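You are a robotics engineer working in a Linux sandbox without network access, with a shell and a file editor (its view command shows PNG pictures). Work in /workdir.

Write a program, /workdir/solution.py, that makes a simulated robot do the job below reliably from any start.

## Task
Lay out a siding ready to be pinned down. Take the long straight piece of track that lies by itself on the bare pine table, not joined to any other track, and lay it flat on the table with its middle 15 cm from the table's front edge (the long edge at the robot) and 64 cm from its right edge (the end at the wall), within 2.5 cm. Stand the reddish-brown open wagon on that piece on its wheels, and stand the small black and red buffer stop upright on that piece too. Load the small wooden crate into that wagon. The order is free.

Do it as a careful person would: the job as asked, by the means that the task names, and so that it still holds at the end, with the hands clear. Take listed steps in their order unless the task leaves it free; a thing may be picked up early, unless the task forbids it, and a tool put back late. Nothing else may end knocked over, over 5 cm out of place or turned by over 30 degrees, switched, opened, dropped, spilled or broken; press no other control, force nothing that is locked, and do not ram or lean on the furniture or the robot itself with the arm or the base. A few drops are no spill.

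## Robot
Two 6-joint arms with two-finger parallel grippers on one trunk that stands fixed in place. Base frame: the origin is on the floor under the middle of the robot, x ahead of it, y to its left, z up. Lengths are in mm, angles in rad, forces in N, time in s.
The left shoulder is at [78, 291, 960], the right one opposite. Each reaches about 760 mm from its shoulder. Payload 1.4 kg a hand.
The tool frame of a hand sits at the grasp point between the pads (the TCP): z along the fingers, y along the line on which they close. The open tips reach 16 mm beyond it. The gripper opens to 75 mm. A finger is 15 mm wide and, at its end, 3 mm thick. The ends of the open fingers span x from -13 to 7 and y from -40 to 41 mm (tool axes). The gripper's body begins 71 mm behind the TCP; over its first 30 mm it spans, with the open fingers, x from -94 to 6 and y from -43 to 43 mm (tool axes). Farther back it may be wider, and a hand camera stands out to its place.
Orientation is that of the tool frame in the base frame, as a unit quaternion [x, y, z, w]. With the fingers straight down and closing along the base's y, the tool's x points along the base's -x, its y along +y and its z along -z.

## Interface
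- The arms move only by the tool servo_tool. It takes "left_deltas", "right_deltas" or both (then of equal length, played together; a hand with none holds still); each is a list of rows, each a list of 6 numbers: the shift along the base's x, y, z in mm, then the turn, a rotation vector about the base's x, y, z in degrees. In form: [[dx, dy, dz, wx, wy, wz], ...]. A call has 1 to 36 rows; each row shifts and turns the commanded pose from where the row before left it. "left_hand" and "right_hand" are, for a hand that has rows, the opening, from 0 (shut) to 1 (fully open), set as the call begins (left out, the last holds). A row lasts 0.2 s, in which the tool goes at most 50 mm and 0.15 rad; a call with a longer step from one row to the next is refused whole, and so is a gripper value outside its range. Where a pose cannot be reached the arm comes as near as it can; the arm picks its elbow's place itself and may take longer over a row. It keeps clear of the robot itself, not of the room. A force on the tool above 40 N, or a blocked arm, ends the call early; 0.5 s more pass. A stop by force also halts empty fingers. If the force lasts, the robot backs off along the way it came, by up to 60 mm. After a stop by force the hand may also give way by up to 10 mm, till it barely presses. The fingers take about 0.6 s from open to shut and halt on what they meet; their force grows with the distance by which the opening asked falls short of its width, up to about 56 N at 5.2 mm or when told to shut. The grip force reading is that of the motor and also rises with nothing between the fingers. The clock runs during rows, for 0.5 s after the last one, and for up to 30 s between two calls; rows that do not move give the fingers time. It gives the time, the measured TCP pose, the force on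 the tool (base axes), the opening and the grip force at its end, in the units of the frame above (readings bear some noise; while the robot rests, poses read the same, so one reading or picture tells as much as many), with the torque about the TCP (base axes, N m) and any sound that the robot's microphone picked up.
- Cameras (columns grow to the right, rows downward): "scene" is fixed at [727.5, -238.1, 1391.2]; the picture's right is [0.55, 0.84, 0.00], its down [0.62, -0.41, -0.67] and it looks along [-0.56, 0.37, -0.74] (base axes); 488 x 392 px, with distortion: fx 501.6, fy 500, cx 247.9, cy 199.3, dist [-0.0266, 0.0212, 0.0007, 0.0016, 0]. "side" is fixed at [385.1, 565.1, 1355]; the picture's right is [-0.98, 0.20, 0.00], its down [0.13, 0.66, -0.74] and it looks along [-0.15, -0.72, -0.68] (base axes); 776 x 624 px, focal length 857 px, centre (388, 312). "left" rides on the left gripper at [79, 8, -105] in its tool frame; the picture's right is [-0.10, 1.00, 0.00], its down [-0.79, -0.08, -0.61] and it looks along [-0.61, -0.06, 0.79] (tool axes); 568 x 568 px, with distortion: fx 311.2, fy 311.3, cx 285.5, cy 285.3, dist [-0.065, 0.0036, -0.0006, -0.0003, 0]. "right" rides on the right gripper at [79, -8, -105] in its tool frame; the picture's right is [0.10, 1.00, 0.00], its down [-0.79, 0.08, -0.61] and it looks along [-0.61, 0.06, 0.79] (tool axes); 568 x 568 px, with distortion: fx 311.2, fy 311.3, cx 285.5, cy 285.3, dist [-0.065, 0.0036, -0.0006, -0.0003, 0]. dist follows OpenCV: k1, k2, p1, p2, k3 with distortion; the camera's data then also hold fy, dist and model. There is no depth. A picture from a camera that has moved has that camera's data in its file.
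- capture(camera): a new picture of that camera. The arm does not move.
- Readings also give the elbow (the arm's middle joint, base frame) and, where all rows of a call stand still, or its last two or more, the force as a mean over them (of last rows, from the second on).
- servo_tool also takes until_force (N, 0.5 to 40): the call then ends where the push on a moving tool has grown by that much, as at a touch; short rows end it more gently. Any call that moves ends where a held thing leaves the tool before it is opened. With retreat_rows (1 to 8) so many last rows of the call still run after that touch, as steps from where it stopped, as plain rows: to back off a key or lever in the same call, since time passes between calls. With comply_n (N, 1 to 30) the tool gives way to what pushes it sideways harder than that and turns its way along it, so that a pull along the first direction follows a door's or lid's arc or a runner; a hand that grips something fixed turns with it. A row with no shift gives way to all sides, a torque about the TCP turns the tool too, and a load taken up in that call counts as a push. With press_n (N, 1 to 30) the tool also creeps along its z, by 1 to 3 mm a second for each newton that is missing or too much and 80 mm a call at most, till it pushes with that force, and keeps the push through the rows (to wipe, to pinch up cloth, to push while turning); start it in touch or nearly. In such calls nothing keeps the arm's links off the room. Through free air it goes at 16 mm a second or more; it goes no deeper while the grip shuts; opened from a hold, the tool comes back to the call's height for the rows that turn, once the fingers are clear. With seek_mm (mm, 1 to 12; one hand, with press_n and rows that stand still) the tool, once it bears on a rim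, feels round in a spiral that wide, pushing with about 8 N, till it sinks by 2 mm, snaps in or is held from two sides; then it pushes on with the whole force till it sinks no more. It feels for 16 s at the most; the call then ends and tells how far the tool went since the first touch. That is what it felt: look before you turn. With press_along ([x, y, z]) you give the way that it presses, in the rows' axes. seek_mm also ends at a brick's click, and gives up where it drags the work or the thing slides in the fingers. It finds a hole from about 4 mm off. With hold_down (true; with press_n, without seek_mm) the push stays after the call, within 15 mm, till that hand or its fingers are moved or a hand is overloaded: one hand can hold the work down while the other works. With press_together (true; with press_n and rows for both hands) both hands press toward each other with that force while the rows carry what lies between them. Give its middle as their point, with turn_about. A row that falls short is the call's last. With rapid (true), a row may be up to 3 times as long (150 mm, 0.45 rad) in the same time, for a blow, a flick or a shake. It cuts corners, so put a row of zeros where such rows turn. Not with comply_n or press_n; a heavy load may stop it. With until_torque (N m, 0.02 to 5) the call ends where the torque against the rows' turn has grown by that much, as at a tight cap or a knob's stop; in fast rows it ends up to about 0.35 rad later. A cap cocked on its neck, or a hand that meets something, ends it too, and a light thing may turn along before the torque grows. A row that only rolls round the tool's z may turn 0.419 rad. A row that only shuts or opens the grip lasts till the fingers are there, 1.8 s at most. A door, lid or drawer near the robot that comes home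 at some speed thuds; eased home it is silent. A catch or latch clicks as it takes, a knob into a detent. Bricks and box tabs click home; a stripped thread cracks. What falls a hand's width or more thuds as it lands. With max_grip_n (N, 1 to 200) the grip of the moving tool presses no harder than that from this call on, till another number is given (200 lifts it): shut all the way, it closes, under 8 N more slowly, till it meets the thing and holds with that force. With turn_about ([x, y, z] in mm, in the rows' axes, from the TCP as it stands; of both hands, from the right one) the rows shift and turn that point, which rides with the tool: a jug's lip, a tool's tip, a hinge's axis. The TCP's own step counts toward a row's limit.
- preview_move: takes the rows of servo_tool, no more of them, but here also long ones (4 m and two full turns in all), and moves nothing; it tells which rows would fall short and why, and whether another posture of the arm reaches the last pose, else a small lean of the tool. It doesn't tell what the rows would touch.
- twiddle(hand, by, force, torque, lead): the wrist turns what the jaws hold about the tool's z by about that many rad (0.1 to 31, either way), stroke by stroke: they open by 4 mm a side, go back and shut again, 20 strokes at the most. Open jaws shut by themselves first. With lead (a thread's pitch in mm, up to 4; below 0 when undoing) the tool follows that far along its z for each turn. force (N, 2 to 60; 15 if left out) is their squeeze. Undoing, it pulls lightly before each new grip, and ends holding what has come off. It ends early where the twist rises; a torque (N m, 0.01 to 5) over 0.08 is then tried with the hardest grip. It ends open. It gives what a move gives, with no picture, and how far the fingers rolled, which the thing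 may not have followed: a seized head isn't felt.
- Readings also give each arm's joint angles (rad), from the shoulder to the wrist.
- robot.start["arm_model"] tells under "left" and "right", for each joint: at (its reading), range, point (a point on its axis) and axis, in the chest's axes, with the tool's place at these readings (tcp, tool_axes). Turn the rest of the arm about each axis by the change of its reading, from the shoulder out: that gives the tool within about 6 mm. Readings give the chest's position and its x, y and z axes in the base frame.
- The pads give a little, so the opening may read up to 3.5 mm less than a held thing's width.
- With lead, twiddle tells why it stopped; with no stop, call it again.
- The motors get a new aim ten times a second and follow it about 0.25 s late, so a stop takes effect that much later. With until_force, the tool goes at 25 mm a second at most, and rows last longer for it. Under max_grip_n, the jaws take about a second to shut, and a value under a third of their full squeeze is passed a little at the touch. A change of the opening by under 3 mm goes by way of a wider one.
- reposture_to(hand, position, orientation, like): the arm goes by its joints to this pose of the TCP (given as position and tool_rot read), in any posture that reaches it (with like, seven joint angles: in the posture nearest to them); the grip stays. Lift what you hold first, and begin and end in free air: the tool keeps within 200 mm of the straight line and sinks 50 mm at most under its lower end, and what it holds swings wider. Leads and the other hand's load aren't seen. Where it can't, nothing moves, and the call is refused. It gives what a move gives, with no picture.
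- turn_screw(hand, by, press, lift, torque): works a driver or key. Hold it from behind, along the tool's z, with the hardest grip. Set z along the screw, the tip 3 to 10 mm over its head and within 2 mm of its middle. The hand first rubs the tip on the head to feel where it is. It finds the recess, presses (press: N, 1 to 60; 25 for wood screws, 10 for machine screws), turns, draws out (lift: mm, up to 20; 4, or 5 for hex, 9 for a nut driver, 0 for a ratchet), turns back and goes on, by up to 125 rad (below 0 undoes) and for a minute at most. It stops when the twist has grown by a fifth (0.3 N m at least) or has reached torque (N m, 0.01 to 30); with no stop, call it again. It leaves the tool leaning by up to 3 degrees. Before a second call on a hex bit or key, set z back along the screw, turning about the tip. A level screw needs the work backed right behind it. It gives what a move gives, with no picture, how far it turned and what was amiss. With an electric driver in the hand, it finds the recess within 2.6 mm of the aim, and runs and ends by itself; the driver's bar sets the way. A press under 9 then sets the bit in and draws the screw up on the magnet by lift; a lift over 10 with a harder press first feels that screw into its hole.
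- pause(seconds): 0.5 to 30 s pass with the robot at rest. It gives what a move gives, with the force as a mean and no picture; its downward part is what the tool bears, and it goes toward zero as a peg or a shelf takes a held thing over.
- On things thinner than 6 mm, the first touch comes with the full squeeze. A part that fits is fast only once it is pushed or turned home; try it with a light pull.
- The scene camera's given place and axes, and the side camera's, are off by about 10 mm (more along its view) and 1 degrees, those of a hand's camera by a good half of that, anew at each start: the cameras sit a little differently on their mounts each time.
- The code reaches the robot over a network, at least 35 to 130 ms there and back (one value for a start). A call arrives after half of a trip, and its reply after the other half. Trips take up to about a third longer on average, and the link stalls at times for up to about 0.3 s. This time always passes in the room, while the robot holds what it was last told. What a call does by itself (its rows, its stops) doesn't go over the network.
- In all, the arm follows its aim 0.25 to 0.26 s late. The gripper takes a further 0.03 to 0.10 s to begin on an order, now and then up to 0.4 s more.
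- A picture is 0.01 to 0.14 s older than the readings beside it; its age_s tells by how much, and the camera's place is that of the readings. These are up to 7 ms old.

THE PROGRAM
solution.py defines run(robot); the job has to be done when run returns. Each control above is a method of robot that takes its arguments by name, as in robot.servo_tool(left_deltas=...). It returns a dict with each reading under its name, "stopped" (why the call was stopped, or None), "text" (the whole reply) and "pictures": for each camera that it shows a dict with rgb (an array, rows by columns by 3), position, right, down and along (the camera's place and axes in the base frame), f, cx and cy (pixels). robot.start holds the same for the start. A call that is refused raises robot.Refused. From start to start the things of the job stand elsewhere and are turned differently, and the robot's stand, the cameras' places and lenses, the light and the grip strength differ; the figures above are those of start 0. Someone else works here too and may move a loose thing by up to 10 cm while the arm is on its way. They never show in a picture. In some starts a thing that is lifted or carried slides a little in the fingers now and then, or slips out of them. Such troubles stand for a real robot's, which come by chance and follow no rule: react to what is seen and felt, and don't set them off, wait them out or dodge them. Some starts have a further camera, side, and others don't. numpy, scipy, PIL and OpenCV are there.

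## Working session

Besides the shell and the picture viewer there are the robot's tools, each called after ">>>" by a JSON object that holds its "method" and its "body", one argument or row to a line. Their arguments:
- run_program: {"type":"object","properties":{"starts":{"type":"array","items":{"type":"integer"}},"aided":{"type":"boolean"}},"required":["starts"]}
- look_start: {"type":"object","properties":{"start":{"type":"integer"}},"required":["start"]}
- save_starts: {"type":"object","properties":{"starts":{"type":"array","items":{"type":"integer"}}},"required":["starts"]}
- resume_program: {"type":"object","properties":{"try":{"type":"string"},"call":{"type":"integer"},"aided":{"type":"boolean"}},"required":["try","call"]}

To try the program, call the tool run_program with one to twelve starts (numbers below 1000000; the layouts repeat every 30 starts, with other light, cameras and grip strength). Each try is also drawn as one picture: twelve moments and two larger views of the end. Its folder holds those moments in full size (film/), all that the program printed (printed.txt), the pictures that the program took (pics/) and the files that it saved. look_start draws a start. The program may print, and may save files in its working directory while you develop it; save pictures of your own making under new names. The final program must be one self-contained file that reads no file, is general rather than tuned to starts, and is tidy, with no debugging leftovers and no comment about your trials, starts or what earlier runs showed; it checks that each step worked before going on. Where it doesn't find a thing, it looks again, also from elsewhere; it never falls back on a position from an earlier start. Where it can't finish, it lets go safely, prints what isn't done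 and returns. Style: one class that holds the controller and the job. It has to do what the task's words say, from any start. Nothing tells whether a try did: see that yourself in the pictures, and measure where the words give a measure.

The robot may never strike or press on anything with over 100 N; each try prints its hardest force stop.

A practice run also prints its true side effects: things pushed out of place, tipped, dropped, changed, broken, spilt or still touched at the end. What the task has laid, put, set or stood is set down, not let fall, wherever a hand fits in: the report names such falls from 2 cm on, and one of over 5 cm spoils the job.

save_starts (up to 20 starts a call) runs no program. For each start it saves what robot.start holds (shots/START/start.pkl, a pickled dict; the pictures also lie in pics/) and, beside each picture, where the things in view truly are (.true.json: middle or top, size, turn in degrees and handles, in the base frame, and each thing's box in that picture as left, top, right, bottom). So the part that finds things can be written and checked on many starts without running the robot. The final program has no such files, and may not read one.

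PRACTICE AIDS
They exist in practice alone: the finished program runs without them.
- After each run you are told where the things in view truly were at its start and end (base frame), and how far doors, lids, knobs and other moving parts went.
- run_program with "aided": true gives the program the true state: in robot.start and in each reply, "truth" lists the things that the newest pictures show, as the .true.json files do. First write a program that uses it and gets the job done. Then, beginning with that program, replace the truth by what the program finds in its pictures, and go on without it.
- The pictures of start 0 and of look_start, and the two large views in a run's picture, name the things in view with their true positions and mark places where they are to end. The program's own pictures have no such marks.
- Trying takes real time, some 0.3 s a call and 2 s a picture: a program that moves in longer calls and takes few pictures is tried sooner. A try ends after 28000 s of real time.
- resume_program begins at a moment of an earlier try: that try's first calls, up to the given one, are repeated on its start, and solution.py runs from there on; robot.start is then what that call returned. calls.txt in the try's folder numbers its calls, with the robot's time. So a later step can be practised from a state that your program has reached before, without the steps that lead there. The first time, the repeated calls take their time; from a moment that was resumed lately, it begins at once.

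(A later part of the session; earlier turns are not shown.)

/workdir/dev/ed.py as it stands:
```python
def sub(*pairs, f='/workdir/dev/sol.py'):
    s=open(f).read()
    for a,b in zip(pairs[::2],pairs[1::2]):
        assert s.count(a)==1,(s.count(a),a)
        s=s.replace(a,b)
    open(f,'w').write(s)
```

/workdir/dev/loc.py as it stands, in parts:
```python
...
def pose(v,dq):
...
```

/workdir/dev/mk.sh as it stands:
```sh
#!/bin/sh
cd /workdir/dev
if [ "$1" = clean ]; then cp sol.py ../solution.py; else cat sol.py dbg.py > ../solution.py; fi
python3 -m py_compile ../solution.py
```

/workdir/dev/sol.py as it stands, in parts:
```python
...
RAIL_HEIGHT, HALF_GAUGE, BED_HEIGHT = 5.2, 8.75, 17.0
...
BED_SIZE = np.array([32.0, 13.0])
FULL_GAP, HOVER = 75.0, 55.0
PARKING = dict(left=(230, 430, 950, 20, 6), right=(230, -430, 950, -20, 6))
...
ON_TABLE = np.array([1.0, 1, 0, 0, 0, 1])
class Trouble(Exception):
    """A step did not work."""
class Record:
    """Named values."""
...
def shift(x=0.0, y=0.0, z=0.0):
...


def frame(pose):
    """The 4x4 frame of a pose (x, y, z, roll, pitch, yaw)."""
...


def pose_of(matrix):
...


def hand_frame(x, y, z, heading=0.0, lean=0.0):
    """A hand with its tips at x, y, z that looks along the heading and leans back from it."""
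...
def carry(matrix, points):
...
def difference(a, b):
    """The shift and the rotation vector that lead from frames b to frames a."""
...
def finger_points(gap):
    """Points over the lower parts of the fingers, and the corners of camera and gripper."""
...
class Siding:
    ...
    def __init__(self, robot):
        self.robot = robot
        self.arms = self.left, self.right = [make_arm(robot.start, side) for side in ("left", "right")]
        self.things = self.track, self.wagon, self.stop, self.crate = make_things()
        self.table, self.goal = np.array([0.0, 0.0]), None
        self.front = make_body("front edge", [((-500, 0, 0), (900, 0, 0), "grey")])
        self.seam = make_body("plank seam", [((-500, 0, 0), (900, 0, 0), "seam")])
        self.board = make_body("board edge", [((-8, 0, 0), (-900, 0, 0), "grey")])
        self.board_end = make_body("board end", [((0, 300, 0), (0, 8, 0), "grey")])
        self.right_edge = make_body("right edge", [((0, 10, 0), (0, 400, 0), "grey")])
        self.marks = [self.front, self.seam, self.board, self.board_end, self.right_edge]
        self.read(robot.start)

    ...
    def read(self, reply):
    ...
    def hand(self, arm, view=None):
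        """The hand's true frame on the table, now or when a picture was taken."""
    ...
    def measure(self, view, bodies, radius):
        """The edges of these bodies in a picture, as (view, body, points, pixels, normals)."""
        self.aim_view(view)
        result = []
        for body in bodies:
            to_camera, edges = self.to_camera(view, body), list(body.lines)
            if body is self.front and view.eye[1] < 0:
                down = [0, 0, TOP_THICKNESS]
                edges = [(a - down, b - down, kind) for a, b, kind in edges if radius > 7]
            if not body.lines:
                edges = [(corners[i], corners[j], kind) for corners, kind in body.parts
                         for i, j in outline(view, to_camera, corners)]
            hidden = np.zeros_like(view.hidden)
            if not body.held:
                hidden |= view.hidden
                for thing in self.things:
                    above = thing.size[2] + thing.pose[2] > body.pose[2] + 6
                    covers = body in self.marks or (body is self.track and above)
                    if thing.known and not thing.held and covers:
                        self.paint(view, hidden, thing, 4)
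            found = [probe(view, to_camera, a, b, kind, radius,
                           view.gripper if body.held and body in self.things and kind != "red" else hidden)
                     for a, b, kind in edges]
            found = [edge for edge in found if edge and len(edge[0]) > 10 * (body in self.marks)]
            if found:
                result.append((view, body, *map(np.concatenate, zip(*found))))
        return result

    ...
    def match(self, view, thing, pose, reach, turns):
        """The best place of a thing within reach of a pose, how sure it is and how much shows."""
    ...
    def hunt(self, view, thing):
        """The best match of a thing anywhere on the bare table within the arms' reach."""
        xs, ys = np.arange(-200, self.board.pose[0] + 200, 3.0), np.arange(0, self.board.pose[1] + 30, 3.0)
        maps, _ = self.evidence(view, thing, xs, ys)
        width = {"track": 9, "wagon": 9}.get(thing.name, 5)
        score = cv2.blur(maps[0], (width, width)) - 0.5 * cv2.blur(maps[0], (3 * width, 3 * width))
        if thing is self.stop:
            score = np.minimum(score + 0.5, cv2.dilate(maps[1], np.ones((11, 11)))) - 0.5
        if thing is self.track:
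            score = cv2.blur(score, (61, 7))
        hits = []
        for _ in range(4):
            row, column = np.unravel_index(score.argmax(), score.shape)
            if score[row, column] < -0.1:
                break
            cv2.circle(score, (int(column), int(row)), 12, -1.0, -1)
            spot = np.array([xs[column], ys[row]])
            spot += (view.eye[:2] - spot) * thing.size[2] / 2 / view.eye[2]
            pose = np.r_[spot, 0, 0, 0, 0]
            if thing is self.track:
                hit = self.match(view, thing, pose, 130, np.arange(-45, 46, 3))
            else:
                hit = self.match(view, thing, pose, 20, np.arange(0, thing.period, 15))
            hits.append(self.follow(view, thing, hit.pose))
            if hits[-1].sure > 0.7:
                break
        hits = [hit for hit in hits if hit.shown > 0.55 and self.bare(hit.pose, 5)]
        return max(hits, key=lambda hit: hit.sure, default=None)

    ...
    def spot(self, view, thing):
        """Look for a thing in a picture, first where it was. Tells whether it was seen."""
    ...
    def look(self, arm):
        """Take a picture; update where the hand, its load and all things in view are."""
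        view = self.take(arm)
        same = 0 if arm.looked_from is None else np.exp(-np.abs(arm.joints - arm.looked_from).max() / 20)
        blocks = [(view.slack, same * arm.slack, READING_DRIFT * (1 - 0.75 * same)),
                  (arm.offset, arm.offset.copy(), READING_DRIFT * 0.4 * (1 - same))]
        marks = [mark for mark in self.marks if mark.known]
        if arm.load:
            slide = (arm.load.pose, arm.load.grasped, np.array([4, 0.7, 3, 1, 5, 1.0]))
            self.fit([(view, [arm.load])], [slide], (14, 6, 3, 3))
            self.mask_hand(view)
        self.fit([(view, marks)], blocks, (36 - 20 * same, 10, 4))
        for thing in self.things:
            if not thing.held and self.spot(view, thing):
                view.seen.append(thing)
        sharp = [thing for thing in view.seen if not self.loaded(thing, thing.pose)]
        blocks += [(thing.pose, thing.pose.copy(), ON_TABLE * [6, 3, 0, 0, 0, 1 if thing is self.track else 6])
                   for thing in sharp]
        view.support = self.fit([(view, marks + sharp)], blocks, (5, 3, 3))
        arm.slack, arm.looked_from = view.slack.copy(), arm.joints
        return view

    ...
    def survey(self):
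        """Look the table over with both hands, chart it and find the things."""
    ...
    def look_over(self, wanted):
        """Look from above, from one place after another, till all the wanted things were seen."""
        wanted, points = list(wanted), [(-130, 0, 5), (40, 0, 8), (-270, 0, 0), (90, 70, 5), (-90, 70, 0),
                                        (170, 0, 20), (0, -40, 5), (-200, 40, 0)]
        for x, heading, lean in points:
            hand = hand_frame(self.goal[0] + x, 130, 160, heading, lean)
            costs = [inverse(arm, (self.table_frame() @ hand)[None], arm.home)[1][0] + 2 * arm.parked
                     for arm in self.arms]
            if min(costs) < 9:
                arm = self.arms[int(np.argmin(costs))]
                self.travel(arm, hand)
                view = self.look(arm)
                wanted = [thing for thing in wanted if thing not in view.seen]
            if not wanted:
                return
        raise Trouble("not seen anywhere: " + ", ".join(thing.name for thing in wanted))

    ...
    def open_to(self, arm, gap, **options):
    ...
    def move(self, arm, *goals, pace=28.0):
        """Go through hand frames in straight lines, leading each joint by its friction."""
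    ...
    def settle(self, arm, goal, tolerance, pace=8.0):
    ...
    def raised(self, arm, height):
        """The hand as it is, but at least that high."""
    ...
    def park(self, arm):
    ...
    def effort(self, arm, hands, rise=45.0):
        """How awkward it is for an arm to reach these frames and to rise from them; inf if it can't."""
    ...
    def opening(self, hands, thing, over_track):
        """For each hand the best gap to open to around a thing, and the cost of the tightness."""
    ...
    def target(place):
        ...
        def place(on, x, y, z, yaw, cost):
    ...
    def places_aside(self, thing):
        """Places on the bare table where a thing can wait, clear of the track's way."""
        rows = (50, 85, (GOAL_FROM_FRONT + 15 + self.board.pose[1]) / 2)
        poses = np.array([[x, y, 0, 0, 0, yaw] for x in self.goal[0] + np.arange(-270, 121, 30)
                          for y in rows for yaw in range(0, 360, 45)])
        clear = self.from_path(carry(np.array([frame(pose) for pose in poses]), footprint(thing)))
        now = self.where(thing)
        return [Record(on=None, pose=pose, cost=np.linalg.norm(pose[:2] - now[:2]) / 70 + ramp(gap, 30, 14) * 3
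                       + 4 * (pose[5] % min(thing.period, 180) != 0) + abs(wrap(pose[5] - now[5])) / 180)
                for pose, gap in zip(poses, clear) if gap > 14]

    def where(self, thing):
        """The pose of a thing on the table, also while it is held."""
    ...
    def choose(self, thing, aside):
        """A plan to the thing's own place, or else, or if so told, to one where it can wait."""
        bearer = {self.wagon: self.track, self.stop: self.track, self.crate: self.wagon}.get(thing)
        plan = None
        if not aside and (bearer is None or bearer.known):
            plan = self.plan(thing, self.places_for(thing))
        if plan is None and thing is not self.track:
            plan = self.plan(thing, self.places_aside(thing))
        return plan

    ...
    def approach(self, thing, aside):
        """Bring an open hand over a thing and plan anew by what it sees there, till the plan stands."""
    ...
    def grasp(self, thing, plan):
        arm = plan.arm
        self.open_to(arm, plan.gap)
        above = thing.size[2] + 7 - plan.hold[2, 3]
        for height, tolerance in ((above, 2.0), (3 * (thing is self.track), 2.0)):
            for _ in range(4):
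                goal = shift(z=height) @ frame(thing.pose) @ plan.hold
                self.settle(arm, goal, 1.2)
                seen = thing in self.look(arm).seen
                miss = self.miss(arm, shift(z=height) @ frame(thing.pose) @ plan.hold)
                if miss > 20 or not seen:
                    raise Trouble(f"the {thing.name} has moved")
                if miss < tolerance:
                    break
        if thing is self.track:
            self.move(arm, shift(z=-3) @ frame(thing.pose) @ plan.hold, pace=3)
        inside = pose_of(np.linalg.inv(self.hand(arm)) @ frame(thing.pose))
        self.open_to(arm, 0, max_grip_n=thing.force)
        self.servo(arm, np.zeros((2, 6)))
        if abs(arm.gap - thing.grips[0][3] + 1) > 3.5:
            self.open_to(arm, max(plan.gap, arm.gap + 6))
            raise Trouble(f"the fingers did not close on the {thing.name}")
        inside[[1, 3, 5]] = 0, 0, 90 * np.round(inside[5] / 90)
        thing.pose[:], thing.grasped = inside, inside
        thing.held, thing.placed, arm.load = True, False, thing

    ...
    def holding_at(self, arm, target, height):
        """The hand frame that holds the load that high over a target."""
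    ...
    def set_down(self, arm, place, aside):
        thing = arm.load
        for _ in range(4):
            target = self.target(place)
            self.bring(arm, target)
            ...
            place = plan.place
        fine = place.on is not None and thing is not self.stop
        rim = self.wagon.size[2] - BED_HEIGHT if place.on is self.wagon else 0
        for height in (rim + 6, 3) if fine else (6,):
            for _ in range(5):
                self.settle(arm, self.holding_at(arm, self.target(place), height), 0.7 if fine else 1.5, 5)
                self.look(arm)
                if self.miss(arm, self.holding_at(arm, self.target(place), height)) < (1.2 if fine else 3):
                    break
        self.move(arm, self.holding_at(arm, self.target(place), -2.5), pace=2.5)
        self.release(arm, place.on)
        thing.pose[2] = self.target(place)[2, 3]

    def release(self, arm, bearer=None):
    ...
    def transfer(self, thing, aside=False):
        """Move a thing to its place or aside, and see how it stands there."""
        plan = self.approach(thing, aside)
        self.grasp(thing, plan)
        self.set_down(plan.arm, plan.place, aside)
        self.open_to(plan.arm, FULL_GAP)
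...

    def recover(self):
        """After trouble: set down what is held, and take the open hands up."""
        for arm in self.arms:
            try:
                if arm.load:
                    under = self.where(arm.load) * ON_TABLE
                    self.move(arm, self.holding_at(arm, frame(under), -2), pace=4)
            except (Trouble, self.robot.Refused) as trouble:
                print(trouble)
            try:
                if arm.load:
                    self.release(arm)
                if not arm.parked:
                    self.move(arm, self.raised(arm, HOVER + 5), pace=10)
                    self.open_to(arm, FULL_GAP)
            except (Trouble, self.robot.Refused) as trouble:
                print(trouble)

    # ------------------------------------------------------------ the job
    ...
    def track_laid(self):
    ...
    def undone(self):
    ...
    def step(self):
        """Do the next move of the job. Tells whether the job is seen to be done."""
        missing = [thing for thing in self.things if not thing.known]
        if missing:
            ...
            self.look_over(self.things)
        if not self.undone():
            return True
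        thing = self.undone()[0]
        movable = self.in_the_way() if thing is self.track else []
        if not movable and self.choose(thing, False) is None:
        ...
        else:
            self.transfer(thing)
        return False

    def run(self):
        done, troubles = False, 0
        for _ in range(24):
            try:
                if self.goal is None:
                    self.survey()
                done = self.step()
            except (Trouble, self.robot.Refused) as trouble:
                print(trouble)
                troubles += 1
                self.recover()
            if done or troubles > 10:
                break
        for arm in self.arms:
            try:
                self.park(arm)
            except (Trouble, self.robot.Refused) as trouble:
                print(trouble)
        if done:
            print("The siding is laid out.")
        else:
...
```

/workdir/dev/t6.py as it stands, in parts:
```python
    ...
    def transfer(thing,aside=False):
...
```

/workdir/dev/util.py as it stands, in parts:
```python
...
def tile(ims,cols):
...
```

View /workdir/m.png

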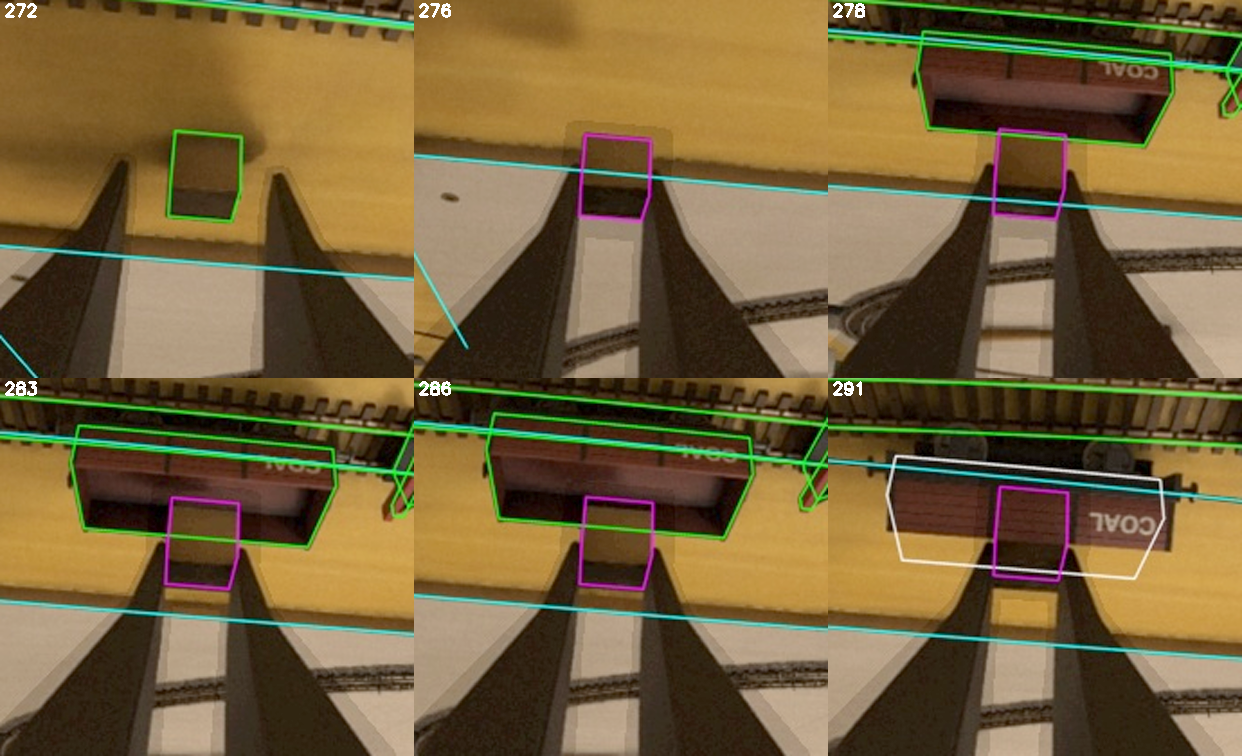

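```bash
cd /workdir/dev; cat > /tmp/p1.py <<'E'
from ed import sub
sub(
# survey poses
'''            for arm, x, y, heading, lean in ((self.left, 110, 130, 0, 5), (self.left, 240, 80, 10, 12),
                                             (self.right, 520, 30, 20, 16), (self.right, 290, 70, 50, 14)):''',
'''            for arm, x, y, heading, lean in ((self.left, 110, 130, 0, 5), (self.left, 240, 90, 10, 12),
                                             (self.right, 490, 90, 0, 20), (self.right, 290, 110, 25, 8)):''',
# anisotropic miss
'''        """By how many mm the hand misses a goal, a degree counting as much as 0.7 mm."""
        error = difference(goal, self.hand(arm))
        return np.linalg.norm(error * [1, 1, 0.5, 0.7, 0.4, 0.7])''',
'''        """By how many mm the hand misses a goal; what counts most lies along the closing line."""
        error = pose_of(np.linalg.inv(goal) @ self.hand(arm))
        return np.linalg.norm(error * [0.4, 1, 0.5, 0.4, 0.2, 0.5])''',
'''        grips=[(0, 8.5, heading, 18, 0) for heading in (0, 90, 180, 270)])''',
'''        grips=[(0, 9.5, heading, 18, 0) for heading in (0, 90, 180, 270)])''',
'''            cost += self.opening(drops, thing, bearer is not None)[1]
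''','''            cost += self.opening(drops, thing, bearer)[1]
            if bearer:
                cost[np.abs(drops[:, :3, 1] @ frame(bearer.pose)[:3, 0]) > 0.5] = np.inf
''',
'''    def opening(self, hands, thing, over_track):
        """For each hand the best gap to open to around a thing, and the cost of the tightness."""
        ignored = [thing, self.track] if over_track else [thing]
        margins = np.array([10, 7, 5, 3.5, 2.5])
''','''    def opening(self, hands, thing, bearer):
        """For each hand the best gap to open to around a thing, and the cost of the tightness."""
        ignored = [thing, bearer, bearer and self.track]
        margins = np.array([3.0] if bearer is self.wagon else [10, 7, 5, 3.5, 2.5])
''',
'''gaps, tight = self.opening(picks, thing, thing.pose[2] > 1)''','''gaps, tight = self.opening(picks, thing, self.track if thing.pose[2] > 1 else None)''',
'''        gap = self.opening(self.hand(arm)[None], arm.load, bearer is not None)[0][0]''','''        gap = self.opening(self.hand(arm)[None], arm.load, bearer)[0][0]''',
'''        loading = np.array([frame(self.track.pose) @ hand_frame(x, 0, 30, heading)
                            for heading in (90, -90) for x in xs])
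        later = np.min([self.effort(arm, loading).reshape(2, -1) for arm in self.arms], axis=(0, 1))
        return [place(self.track, x, 0, RAIL_HEIGHT, yaw, abs(x) / 60 + min(cost, 6))
                for x, cost in zip(xs, later) for yaw in (0, 180)]
''','''        return [place(self.track, x, 0, RAIL_HEIGHT, yaw, abs(x) / 60) for x in xs for yaw in (0, 180)]
''')
E
python3 /tmp/p1.py; cat t6.py; timeout 550 python3 t6.py 2>&1 | sed 's/ g[0-9]*//g' | tail -35
```

```text
# offline planner test on the true layouts
from t2 import *
import json
for s in range(30):
    st=pickle.load(open(f'../shots/{s}/start.pkl','rb')); S=Siding(Record(start=st))
    import glob
    TT=[t for f in glob.glob(f'../shots/{s}/pics/*.true.json') for t in json.load(open(f))['things']]
    tr=[t for t in TT if t['name'][:4]=='long' and t['centre'][2]<755][0]['centre']
    S.table[:]=-45,(tr[0]+tr[1])*.70711-70; T=truth(S,TT)
    if len(T)<4: print(s,'missing'); continue
    for n in T: getattr(S,n).pose[:]=T[n]; getattr(S,n).known=True
    S.goal=np.array([T['track'][0]+30,150]); S.board.pose[:3]=S.goal[0]+156,273,10
    S.look_over=lambda w:None; out=[]; t=time.time()
    def transfer(thing,aside=False):
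        p=S.choose(thing,aside)
        if p is None: out.append('FAIL '+thing.name); raise Trouble
        lean=np.degrees(np.arccos(p.hold[2,2])); thing.pose[:]=pose_of(S.target(p.place)); thing.placed=S.stands(thing)
        out.append(f"{thing.name[:2]}{'' if thing.placed else '>'}:{p.arm.name[0]} c{p.cost:.0f} l{lean:.0f} g{p.gap-thing.grips[0][3]:.0f}")
        S.left.parked=p.arm is not S.left; S.right.parked=not S.left.parked
    S.transfer=transfer
    try:
        for k in range(12):
            if S.step(): break
    except Trouble: pass
    print(s,' | '.join(out),'%.0fs'%(time.time()-t))
0 wa>:l c1 l0 | cr>:l c4 l16 | tr:l c3 l0 | wa:l c0 l0 | bu:l c4 l24 | cr:l c2 l8 4s
1 bu>:l c1 l0 | wa>:l c6 l32 | tr:r c4 l0 | wa:l c5 l24 | bu:l c0 l0 | cr:r c6 l32 3s
2 cr>:r c6 l32 | tr:r c3 l0 | wa:r c9 l39 | bu:l c3 l0 | cr:l c4 l24 1s
3 wa>:l c2 l8 | bu>:l c2 l0 | cr>:r c5 l24 | tr:r c0 l0 | wa:l c3 l8 | bu:l c1 l0 | cr:r c4 l24 5s
4 cr>:l c1 l0 | bu>:l c2 l0 | wa>:l c2 l0 | tr:r c2 l0 | wa:l c2 l0 | bu:r c2 l0 | cr:l c2 l0 8s
5 wa>:l c2 l0 | cr>:l c5 l24 | tr:r c2 l0 | wa:l c2 l0 | bu:l c0 l0 | cr:l c4 l24 5s
6 wa>:l c1 l0 | bu>:l c2 l0 | cr>:l c2 l0 | tr:l c1 l0 | wa:l c1 l0 | bu:l c3 l24 | cr:l c1 l0 9s
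7 bu>:l c1 l0 | wa>:l c5 l32 | cr>:r c6 l16 | tr:r c0 l0 | wa:l c5 l24 | bu:l c3 l0 | cr:l c1 l0 6s
8 bu>:l c2 l0 | cr>:l c5 l16 | wa>:r c9 l16 | tr:r c0 l0 | wa:r c2 l0 | bu:l c4 l0 | cr:l c1 l0 6s
9 wa>:l c5 l24 | tr:r c2 l0 | wa:l c4 l8 | bu:l c1 l0 | cr:l c5 l32 2s
10 bu>:l c2 l0 | wa>:l c3 l8 | tr:r c2 l0 | wa:l c3 l8 | bu:l c0 l0 | cr:r c4 l16 3s
11 wa>:l c2 l0 | cr>:l c5 l16 | tr:r c2 l0 | wa:l c2 l0 | bu:l c3 l0 | cr:l c3 l16 5s
12 bu>:l c2 l0 | wa>:l c5 l16 | tr:l c1 l0 | wa:l c1 l0 | bu:l c1 l0 | cr:l c2 l16 4s
13 bu>:l c2 l0 | wa>:l c3 l0 | tr:r c2 l0 | wa:l c2 l0 | bu:l c0 l0 | cr:l c3 l16 4s
14 wa>:l c3 l8 | tr:r c2 l0 | wa:l c2 l0 | bu:l c1 l0 | cr:l c2 l0 3s
15 wa>:l c2 l0 | tr:r c2 l0 | wa:l c3 l0 | bu:r c4 l24 | cr:r c6 l32 2s
16 wa>:l c3 l8 | tr:r c2 l0 | wa:l c2 l0 | bu:l c3 l0 | cr:r c6 l32 2s
17 wa>:l c2 l0 | bu>:l c2 l0 | tr:r c2 l0 | wa:l c2 l0 | bu:l c1 l0 | cr:l c4 l24 4s
18 bu>:l c1 l0 | wa>:l c2 l8 | cr>:l c5 l24 | tr:r c2 l0 | wa:l c3 l8 | bu:r c2 l0 | cr:r c3 l24 7s
19 wa>:l c2 l0 | tr:r c2 l0 | wa:l c3 l0 | bu:r c4 l16 | cr:r c4 l24 3s
20 wa>:l c2 l0 | cr>:l c4 l24 | tr:r c2 l0 | wa:l c2 l0 | bu:l c1 l0 | cr:l c3 l16 4s
21 wa>:l c1 l0 | tr:r c3 l0 | wa:l c2 l0 | bu:l c0 l0 | cr:r c7 l39 2s
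22 wa>:l c1 l0 | bu>:l c3 l0 | tr:l c0 l0 | wa:l c0 l0 | bu:l c0 l0 | cr:l c2 l16 4s
23 wa>:l c1 l0 | cr>:r c6 l24 | tr:r c0 l0 | wa:l c3 l0 | bu:l c9 l32 | cr:r c5 l24 4s
24 bu>:l c1 l0 | cr>:l c3 l0 | wa>:r c8 l0 | tr:r c1 l0 | wa:r c2 l0 | bu:l c4 l0 | cr:l c2 l0 8s
25 cr>:l c2 l0 | wa>:l c5 l24 | tr:r c2 l0 | wa:l c4 l16 | bu:l c1 l0 | cr:l c1 l0 5s
26 cr>:l c2 l0 | wa>:l c5 l24 | tr:r c8 l0 | wa:l c8 l24 | bu:r c5 l8 | cr:l c2 l0 5s
27 wa>:l c1 l0 | bu>:l c2 l0 | cr>:l c4 l16 | tr:l c0 l0 | wa:l c0 l0 | bu:l c0 l0 | cr:l c2 l16 9s
28 wa>:l c2 l0 | cr>:l c3 l16 | tr:r c2 l0 | wa:l c3 l0 | bu:l c7 l32 | cr:l c3 l16 5s
29 wa>:l c2 l0 | cr>:l c4 l16 | tr:r c3 l0 | wa:l c2 l0 | bu:l c1 l0 | cr:l c3 l16 5sTraceback (most recent call last):
  File "/tmp/p1.py", line 1, in <module>
    from ed import sub
ModuleNotFoundError: No module named 'ed'
```

```bash
cd /workdir/dev; export PYTHONPATH=/workdir/dev; python3 /tmp/p1.py; cat > /tmp/p2.py <<'E'
from ed import sub
sub(
'''FULL_GAP, HOVER = 75.0, 55.0''','''FULL_GAP, HOVER, HIGH_EYE = 75.0, 55.0, 220.0''',
'''            if not body.lines:
''','''            if body is self.track and view.eye[2] < HIGH_EYE:
                edges = edges[:2]
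            if not body.lines:
''',
'''        if thing is self.track:
            return self.match(view, thing, pose, 24, np.arange(-3, 3.1, 0.75))
''','''        if thing is self.track:
            hit = self.match(view, thing, pose, 24, np.arange(-3, 3.1, 0.75))
            along = frame(pose)[:2, 0]
            slid = (hit.pose - pose)[:2] @ along
            if thing.known and view.eye[2] < HIGH_EYE and abs(slid) < 20:
                hit.pose[:2] -= slid * along
            return hit
''',
'''        if arm.load:
            slide =''','''        if arm.load and arm.load is not self.crate:
            slide =''',
'''        for thing in self.things:
            if not thing.held and self.spot(view, thing):
                view.seen.append(thing)
''','''        before = {thing: thing.pose.copy() for thing in self.things if thing.known}
        view.seen = [thing for thing in self.things if not thing.held and self.spot(view, thing)]
''',
'''        arm.slack, arm.looked_from = view.slack.copy(), arm.joints
''','''        for thing in sharp:
            faint = dict(view.support).get(thing, 0) < (30 if thing is self.track else 5)
            if faint and thing in before and np.abs(thing.pose - before[thing])[:2].max() < 10:
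                thing.pose[:] = before[thing]
        arm.slack, arm.looked_from = view.slack.copy(), arm.joints
''',
'''        fine = place.on is not None and thing is not self.stop
        rim = self.wagon.size[2] - BED_HEIGHT if place.on is self.wagon else 0
        for height in (rim + 6, 3) if fine else (6,):
            for _ in range(5):
                self.settle(arm, self.holding_at(arm, self.target(place), height), 0.7 if fine else 1.5, 5)
                self.look(arm)
                if self.miss(arm, self.holding_at(arm, self.target(place), height)) < (1.2 if fine else 3):
                    break
        self.move(arm, self.holding_at(arm, self.target(place), -2.5), pace=2.5)
''','''        tolerance = 3.0 if place.on is None else 1.1 if thing is self.wagon else 1.6
        above, lowest = 6.0, -2.5
        if place.on is self.wagon:
            rim = self.wagon.size[2] - BED_HEIGHT
            tips = carry(np.linalg.inv(frame(thing.pose)), finger_points(arm.gap))[:, 2].min()
            above, lowest = rim + 6, rim + 3 - tips
        for _ in range(6):
            self.settle(arm, self.holding_at(arm, self.target(place), above), 0.6 * tolerance, 5)
            self.look(arm)
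            miss = self.miss(arm, self.holding_at(arm, self.target(place), above))
            if miss > 12 or (place.on and not place.on.known):
                raise Trouble(f"the place for the {thing.name} has moved")
            if miss < tolerance:
                break
        self.move(arm, self.holding_at(arm, self.target(place), lowest), pace=2.5)
''',
'''        plan = self.approach(thing, aside)
        self.grasp(thing, plan)
        self.set_down''','''        plan = self.choose(thing, aside) if thing.held else self.approach(thing, aside)
        if plan is None:
            raise Trouble(f"there is no place for the {thing.name}")
        if not thing.held:
            self.grasp(thing, plan)
        self.set_down''',
'''        """After trouble: set down what is held, and take the open hands up."""
        for arm in self.arms:
            try:
                if arm.load:
                    under = self.where(arm.load) * ON_TABLE
                    self.move(arm, self.holding_at(arm, frame(under), -2), pace=4)
            except (Trouble, self.robot.Refused) as trouble:
                print(trouble)
            try:
                if arm.load:
                    self.release(arm)
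                if not arm.parked:
                    self.move(arm, self.raised(arm, HOVER + 5), pace=10)
                    self.open_to(arm, FULL_GAP)
            except (Trouble, self.robot.Refused) as trouble:
                print(trouble)
''','''        """After trouble, take the hands up and open those that hold nothing."""
        for arm in self.arms:
            if not arm.parked:
                self.move(arm, shift(z=10) @ self.raised(arm, 20 if arm.load else HOVER), pace=8)
                if not arm.load:
                    self.open_to(arm, FULL_GAP)

    def leave(self, arm):
        """Lower whatever is still held till it is borne, let go of it and clear the hand away."""
        if arm.load:
            depth = max(self.where(arm.load)[2], 0) + 2
            down = np.tile([0, 0, -2.0, 0, 0, 0], (int(min(depth / 2 + 1, 36)), 1))
            self.read(self.robot.servo_tool(**{arm.name + "_deltas": down.tolist()}, until_force=8))
            self.release(arm)
        self.park(arm)

    def attempt(self, action, *arguments):
        """Do something; tells whether it went without trouble."""
        try:
            action(*arguments)
        except (Trouble, self.robot.Refused) as trouble:
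            print("Trouble:", trouble)
            return False
        return True
''',
'''        """Do the next move of the job. Tells whether the job is seen to be done."""
        missing =''','''        """Do the next move of the job, or see that the job is done."""
        if self.goal is None:
            self.survey()
        for thing in self.things:
            if thing.held:
                self.transfer(thing, thing is not self.track and not self.track_laid())
        missing =''',
'''        if not self.undone():
            return True
''','''        if not self.undone():
            self.done = True
            return
''',
'''            self.transfer(thing)
        return False

    def run(self):
        done, troubles = False, 0
        for _ in range(24):
            try:
                if self.goal is None:
                    self.survey()
                done = self.step()
            except (Trouble, self.robot.Refused) as trouble:
                print(trouble)
                troubles += 1
                self.recover()
            if done or troubles > 10:
                break
        for arm in self.arms:
            try:
                self.park(arm)
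            except (Trouble, self.robot.Refused) as trouble:
                print(trouble)
        if done:
''','''            self.transfer(thing)

    def run(self):
        troubles = 0
        for _ in range(24):
            if not self.attempt(self.step):
                troubles += 1
                self.attempt(self.recover)
            if self.done or troubles > 8:
                break
        for arm in self.arms:
            self.attempt(self.leave, arm)
        if self.done:
''',
'''self.table, self.goal = np.array([0.0, 0.0]), None''','''self.table, self.goal, self.done = np.array([0.0, 0.0]), None, False''',
'''        if plan is None and thing is not self.track:
            plan''','''        if plan is None and (thing.held or thing is not self.track):
            plan''',
'''        rows = (50, 85, (GOAL''','''        if thing is self.track:
            return [Record(on=None, pose=thing.taken_from, cost=0)]
        rows = (50, 85, (GOAL''',
'''        thing.pose[:], thing.grasped = inside, inside
''','''        thing.taken_from, thing.pose, thing.grasped = thing.pose, inside.copy(), inside
''',
'''        wanted, points = list(wanted), [''','''        if self.searches > 3:
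            raise Trouble("the search has been given up")
        wanted, points = list(wanted), [''' if 0 else '''        wanted, points = list(wanted), [''',
)
sub("            if S.step(): break","            S.step()\n            if S.done: break",f='/workdir/dev/t6.py')
sub("if s.__class__","if s.__class__",f='/workdir/dev/t6.py') if 0 else 0
E
python3 /tmp/p2.py; sed -i 's/^for s in range(30):/for s in (map(int,sys.argv[1:]) if sys.argv[1:] else range(30)):/' t6.py; timeout 550 python3 t6.py 2>&1 | sed 's/ g[0-9]*//g' | awk -F'tr:' '{print substr($1,1,3) "tr:" $2 $3}'| tail -35
```

```text
Tratr:
  Ftr:
   tr:
  Ftr:
   tr:
  Ftr:
   tr:
  Ftr:
   tr:
Modtr:
```

```bash
cd /workdir/dev; python3 t6.py 2>&1 | tail -12; head -5 t2.py tv.py
```

```text
18 bu>:l c1 l0 g20 | wa>:l c2 l8 g20 | cr>:l c5 l24 g20 | tr:r c2 l0 g20 | wa:l c2 l8 g20 | bu:r c2 l0 g20 | cr:r c11 l24 g20 8s
19 wa>:l c2 l0 g20 | tr:r c2 l0 g20 | wa:l c3 l0 g20 | bu:r c4 l16 g20 | cr:r c11 l24 g20 2s
20 wa>:l c2 l0 g20 | cr>:l c4 l24 g20 | tr:r c2 l0 g20 | wa:l c2 l0 g20 | bu:l c1 l0 g20 | cr:l c11 l16 g20 5s
21 wa>:l c1 l0 g20 | tr:r c3 l0 g20 | wa:l c2 l0 g20 | bu:l c0 l0 g20 | cr:l c15 l39 g20 2s
22 wa>:l c1 l0 g20 | bu>:l c3 l0 g20 | tr:l c0 l0 g20 | wa:l c0 l0 g20 | bu:l c0 l0 g20 | cr:l c10 l16 g20 4s
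23 wa>:l c1 l0 g20 | cr>:r c6 l24 g20 | tr:r c0 l0 g20 | wa:l c3 l0 g20 | bu:l c9 l32 g10 | cr:r c12 l24 g20 4s
24 bu>:l c1 l0 g20 | cr>:l c3 l0 g20 | wa>:r c8 l0 g20 | tr:r c1 l0 g20 | wa:r c2 l0 g20 | bu:l c4 l0 g20 | cr:l c10 l16 g20 7s
25 cr>:l c2 l0 g20 | wa>:l c5 l24 g20 | tr:r c2 l0 g20 | wa:l c4 l16 g20 | bu:l c1 l0 g20 | cr:l c9 l8 g20 5s
26 cr>:l c2 l0 g20 | wa>:l c5 l24 g20 | tr:r c8 l0 g20 | wa:l c6 l24 g20 | bu:r c4 l0 g10 | cr:r c10 l16 g20 5s
27 wa>:l c1 l0 g20 | bu>:l c2 l0 g20 | cr>:l c4 l16 g20 | tr:l c0 l0 g20 | wa:l c0 l0 g20 | bu:l c0 l0 g20 | cr:l c10 l16 g20 9s
28 wa>:l c2 l0 g20 | cr>:l c3 l16 g20 | tr:r c2 l0 g20 | wa:l c3 l0 g20 | bu:l c7 l32 g20 | cr:l c10 l16 g20 5s
29 wa>:l c2 l0 g20 | cr>:l c4 l16 g20 | tr:r c3 l0 g20 | wa:l c2 l0 g20 | bu:l c1 l0 g20 | cr:l c10 l16 g20 5s
==> t2.py <==
from tv import *
NAME={'long straight track':'track','open wagon':'wagon','buffer stop':'stop','model crate':'crate'}
def truth(S,T):
    out={}
    for t in T:

==> tv.py <==
# offline test of the perception on recorded experiments
import sys,pickle,time
from sol import *
from util import save,tile,RUNS
np.set_printoptions(suppress=True,linewidth=200,precision=1)
```

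```bash
cd /workdir/dev; python3 t6.py $(seq 0 17) 2>&1 | sed 's/ g[0-9]*//g' | awk -F'tr:' '{print substr($1,1,3) "tr:" $2 $3}'; ./mk.sh
```

```text
0 wtr:l c3 l0 | wa:l c0 l0 | bu:l c4 l24 | cr:l c10 l8 5s
1 btr:r c4 l0 | wa:l c4 l24 | bu:l c0 l0 | cr:r c15 l32 4s
2 ctr:r c3 l0 | wa:r c6 l39 | bu:l c3 l0 | cr:l c11 l24 2s
3 wtr:r c0 l0 | wa:l c3 l8 | bu:l c1 l0 | cr:l c12 l32 6s
4 ctr:r c2 l0 | wa:l c2 l0 | bu:r c2 l0 | cr:l c10 l0 9s
5 wtr:r c2 l0 | wa:l c2 l0 | bu:l c0 l0 | cr:l c11 l24 5s
6 wtr:l c1 l0 | wa:l c1 l0 | bu:l c3 l24 | cr:l c8 l0 9s
7 btr:r c0 l0 | wa:l c5 l24 | bu:l c3 l0 | cr:l c10 l16 6s
8 btr:r c0 l0 | wa:r c2 l0 | bu:l c4 l0 | cr:l c10 l16 6s
9 wtr:r c2 l0 | wa:l c4 l16 | bu:l c1 l0 | cr:l c12 l32 2s
10 tr:r c2 l0 | wa:l c2 l8 | bu:l c0 l0 | cr:r c11 l16 3s
11 tr:r c2 l0 | wa:l c2 l0 | bu:l c3 l0 | cr:l c11 l16 5s
12 tr:l c1 l0 | wa:l c1 l0 | bu:l c1 l0 | cr:l c10 l16 4s
13 tr:r c2 l0 | wa:l c2 l0 | bu:l c0 l0 | cr:l c10 l16 5s
14 tr:r c2 l0 | wa:l c2 l0 | bu:l c1 l0 | cr:l c10 l16 2s
15 tr:r c2 l0 | wa:l c3 l0 | bu:r c4 l24 | cr:r c13 l32 2s
16 tr:r c2 l0 | wa:l c2 l0 | bu:l c3 l0 | cr:r c13 l32 2s
17 tr:r c2 l0 | wa:l c2 l0 | bu:l c1 l0 | cr:l c11 l24 5s
```

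>>> {"method": "run_program", "body": {
  "starts": [3,0,4],
  "aided": true
}}

```text
start 3: the program ran to its end; ended at 1090 s after 669 calls; force stops 0; side effects: none; picture: runs/012_start3/film.png
truly, at the start (base frame, mm): long straight track middle [375.0, -78.0, 752.0], turned -45.0 degrees; open wagon middle [432.0, -5.0, 766.0], turned -31.0 degrees; buffer stop middle [331.0, 45.0, 759.0], turned 108.0 degrees; model crate middle [532.0, -74.0, 758.0], turned -135.0 degrees; brown wagon bed top [432.0, -5.0, 767.0], turned -31.0 degrees; curved track middle [486.0, 235.0, 762.0], turned -22.0 degrees; long straight track middle [221.0, 433.0, 762.0], turned -45.0 degrees
truly, at the end (base frame, mm): long straight track middle [456.0, -44.0, 752.0], turned -45.0 degrees; open wagon middle [463.0, -50.0, 771.0], turned -47.0 degrees; buffer stop middle [363.0, 49.0, 762.0], turned 135.0 degrees; model crate middle [544.0, -43.0, 758.0], turned -134.0 degrees; brown wagon bed top [463.0, -50.0, 772.0], turned -47.0 degrees; long straight track middle [221.0, 433.0, 762.0], turned -45.0 degrees; model locomotive middle [146.0, 507.0, 791.0], turned -45.0 degrees; thin-nosed pliers middle [273.0, 623.0, 765.0], turned 17.0 degrees; pliers handle middle [272.0, 641.0, 765.0], turned to 11.0 degrees (shut 11.0, open 0.0); curved track middle [486.0, 235.0, 762.0], turned -22.0 degrees; curved track middle [22.0, 701.0, 762.0], turned -67.0 degrees; pin packet middle [490.0, 687.0, 765.0]; pin hammer middle [712.0, 366.0, 768.0], turned -21.0 degrees
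truly, parts that move: pliers handle turns from 11 (shut) to 0 (open) degrees: 11 at the start, 11 to 11 on the way, 11 at the end; speed knob turns from 0 (shut) to 270 (open) degrees: 0 at the start, 0 to 0 on the way, 0 at the end; direction switch turns from -22 (shut) to 22 (open) degrees: -22 at the start, -22 to -22 on the way, -22 at the end; rear wheels turns from 0 (shut) to 360 (open) degrees: 0 at the start, -6.9 to 12.6 on the way, -6.9 at the end; front wheels turns from 0 (shut) to 360 (open) degrees: 4.2 at the start, 4.2 to 11.3 on the way, 11.3 at the end
Trouble: the buffer stop has moved
Not done: the wagon is not in its place, the crate is not in its place
calls 669 pics 207 clock 1090.4 cpu 187

start 0: the program ran to its end; ended at 863 s after 370 calls; force stops 0; side effects: none; picture: runs/012_start0/film.png
truly, at the start (base frame, mm): long straight track middle [339.0, 28.0, 752.0], turned -45.0 degrees; open wagon middle [420.0, 113.0, 766.0], turned 142.0 degrees; buffer stop middle [363.0, 188.0, 759.0], turned -77.0 degrees; model crate middle [463.0, -34.0, 758.0], turned 149.0 degrees; brown wagon bed top [420.0, 113.0, 767.0], turned 142.0 degrees; curved track middle [450.0, 341.0, 762.0], turned -22.0 degrees; long straight track middle [185.0, 539.0, 762.0], turned -45.0 degrees
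truly, at the end (base frame, mm): long straight track middle [435.0, 45.0, 752.0], turned -45.0 degrees; open wagon middle [420.0, 60.0, 771.0], turned 135.0 degrees; buffer stop middle [341.0, 139.0, 762.0], turned -44.0 degrees; model crate middle [422.0, 58.0, 782.0], turned 134.0 degrees; brown wagon bed top [420.0, 60.0, 772.0], turned 135.0 degrees; long straight track middle [185.0, 539.0, 762.0], turned -45.0 degrees; model locomotive middle [111.0, 613.0, 791.0], turned -45.0 degrees; curved track middle [450.0, 341.0, 762.0], turned -22.0 degrees; thin-nosed pliers middle [238.0, 730.0, 765.0], turned 17.0 degrees; pliers handle middle [236.0, 748.0, 765.0], turned to 11.0 degrees (shut 11.0, open 0.0); pin hammer middle [677.0, 473.0, 768.0], turned -21.0 degrees
truly, parts that move: speed knob turns from 0 (shut) to 270 (open) degrees: 0 at the start, 0 to 0 on the way, 0 at the end; pliers handle turns from 11 (shut) to 0 (open) degrees: 11 at the start, 11 to 11 on the way, 11 at the end; direction switch turns from -22 (shut) to 22 (open) degrees: -22 at the start, -22 to -22 on the way, -22 at the end; rear wheels turns from 0 (shut) to 360 (open) degrees: 10 at the start, 10 to 10 on the way, 10 at the end; front wheels turns from 0 (shut) to 360 (open) degrees: 8.6 at the start, 8.3 to 8.6 on the way, 8.3 at the end
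Trouble: not seen anywhere: crate
Trouble: not seen anywhere: crate
Trouble: not seen anywhere: crate
Trouble: not seen anywhere: crate
Trouble: not seen anywhere: crate
Trouble: not seen anywhere: crate
Trouble: not seen anywhere: crate
Trouble: not seen anywhere: crate
Trouble: not seen anywhere: crate
Not done: the crate is not in its place
calls 370 pics 128 clock 863.1 cpu 76

start 4: the program ran to its end; ended at 151 s after 115 calls; force stops 0; side effects: none; picture: runs/012_start4/film.png
truly, at the start (base frame, mm): long straight track middle [339.0, -42.0, 752.0], turned -45.0 degrees; open wagon middle [339.0, 47.0, 766.0], turned -59.0 degrees; buffer stop middle [264.0, 105.0, 759.0], turned -11.0 degrees; model crate middle [431.0, 19.0, 758.0], turned -89.0 degrees; brown wagon bed top [339.0, 47.0, 767.0], turned -59.0 degrees; curved track middle [451.0, 270.0, 762.0], turned -22.0 degrees; long straight track middle [185.0, 468.0, 762.0], turned -45.0 degrees; pin hammer middle [677.0, 402.0, 768.0], turned -21.0 degrees
truly, at the end (base frame, mm): long straight track middle [339.0, -42.0, 752.0], turned -45.0 degrees; open wagon middle [339.0, 47.0, 766.0], turned -59.0 degrees; buffer stop middle [202.0, 120.0, 759.0], turned 88.0 degrees; model crate middle [431.0, 19.0, 758.0], turned -89.0 degrees; brown wagon bed top [339.0, 47.0, 767.0], turned -59.0 degrees; long straight track middle [185.0, 468.0, 762.0], turned -45.0 degrees; model locomotive middle [111.0, 542.0, 791.0], turned -45.0 degrees; curved track middle [451.0, 270.0, 762.0], turned -22.0 degrees; pin hammer middle [677.0, 402.0, 768.0], turned -21.0 degrees; pin packet middle [454.0, 722.0, 765.0]
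truly, parts that move: speed knob turns from 0 (shut) to 270 (open) degrees: 0 at the start, 0 to 0 on the way, 0 at the end; rear wheels turns from 0 (shut) to 360 (open) degrees: 0 at the start, 0 to 0 on the way, 0 at the end
Trouble: the place for the buffer stop has moved
Trouble: the place for the buffer stop has moved
Trouble: the place for the buffer stop has moved
Trouble: the place for the buffer stop has moved
Trouble: the place for the buffer stop has moved
Trouble: the place for the buffer stop has moved
Trouble: the place for the buffer stop has moved
Trouble: the place for the buffer stop has moved
Trouble: the place for the buffer stop has moved
Not done: the track is not in its place, the wagon is not in its place, the buffer stop is not in its place, the crate is not in its place
calls 115 pics 34 clock 150.5 cpu 32
```

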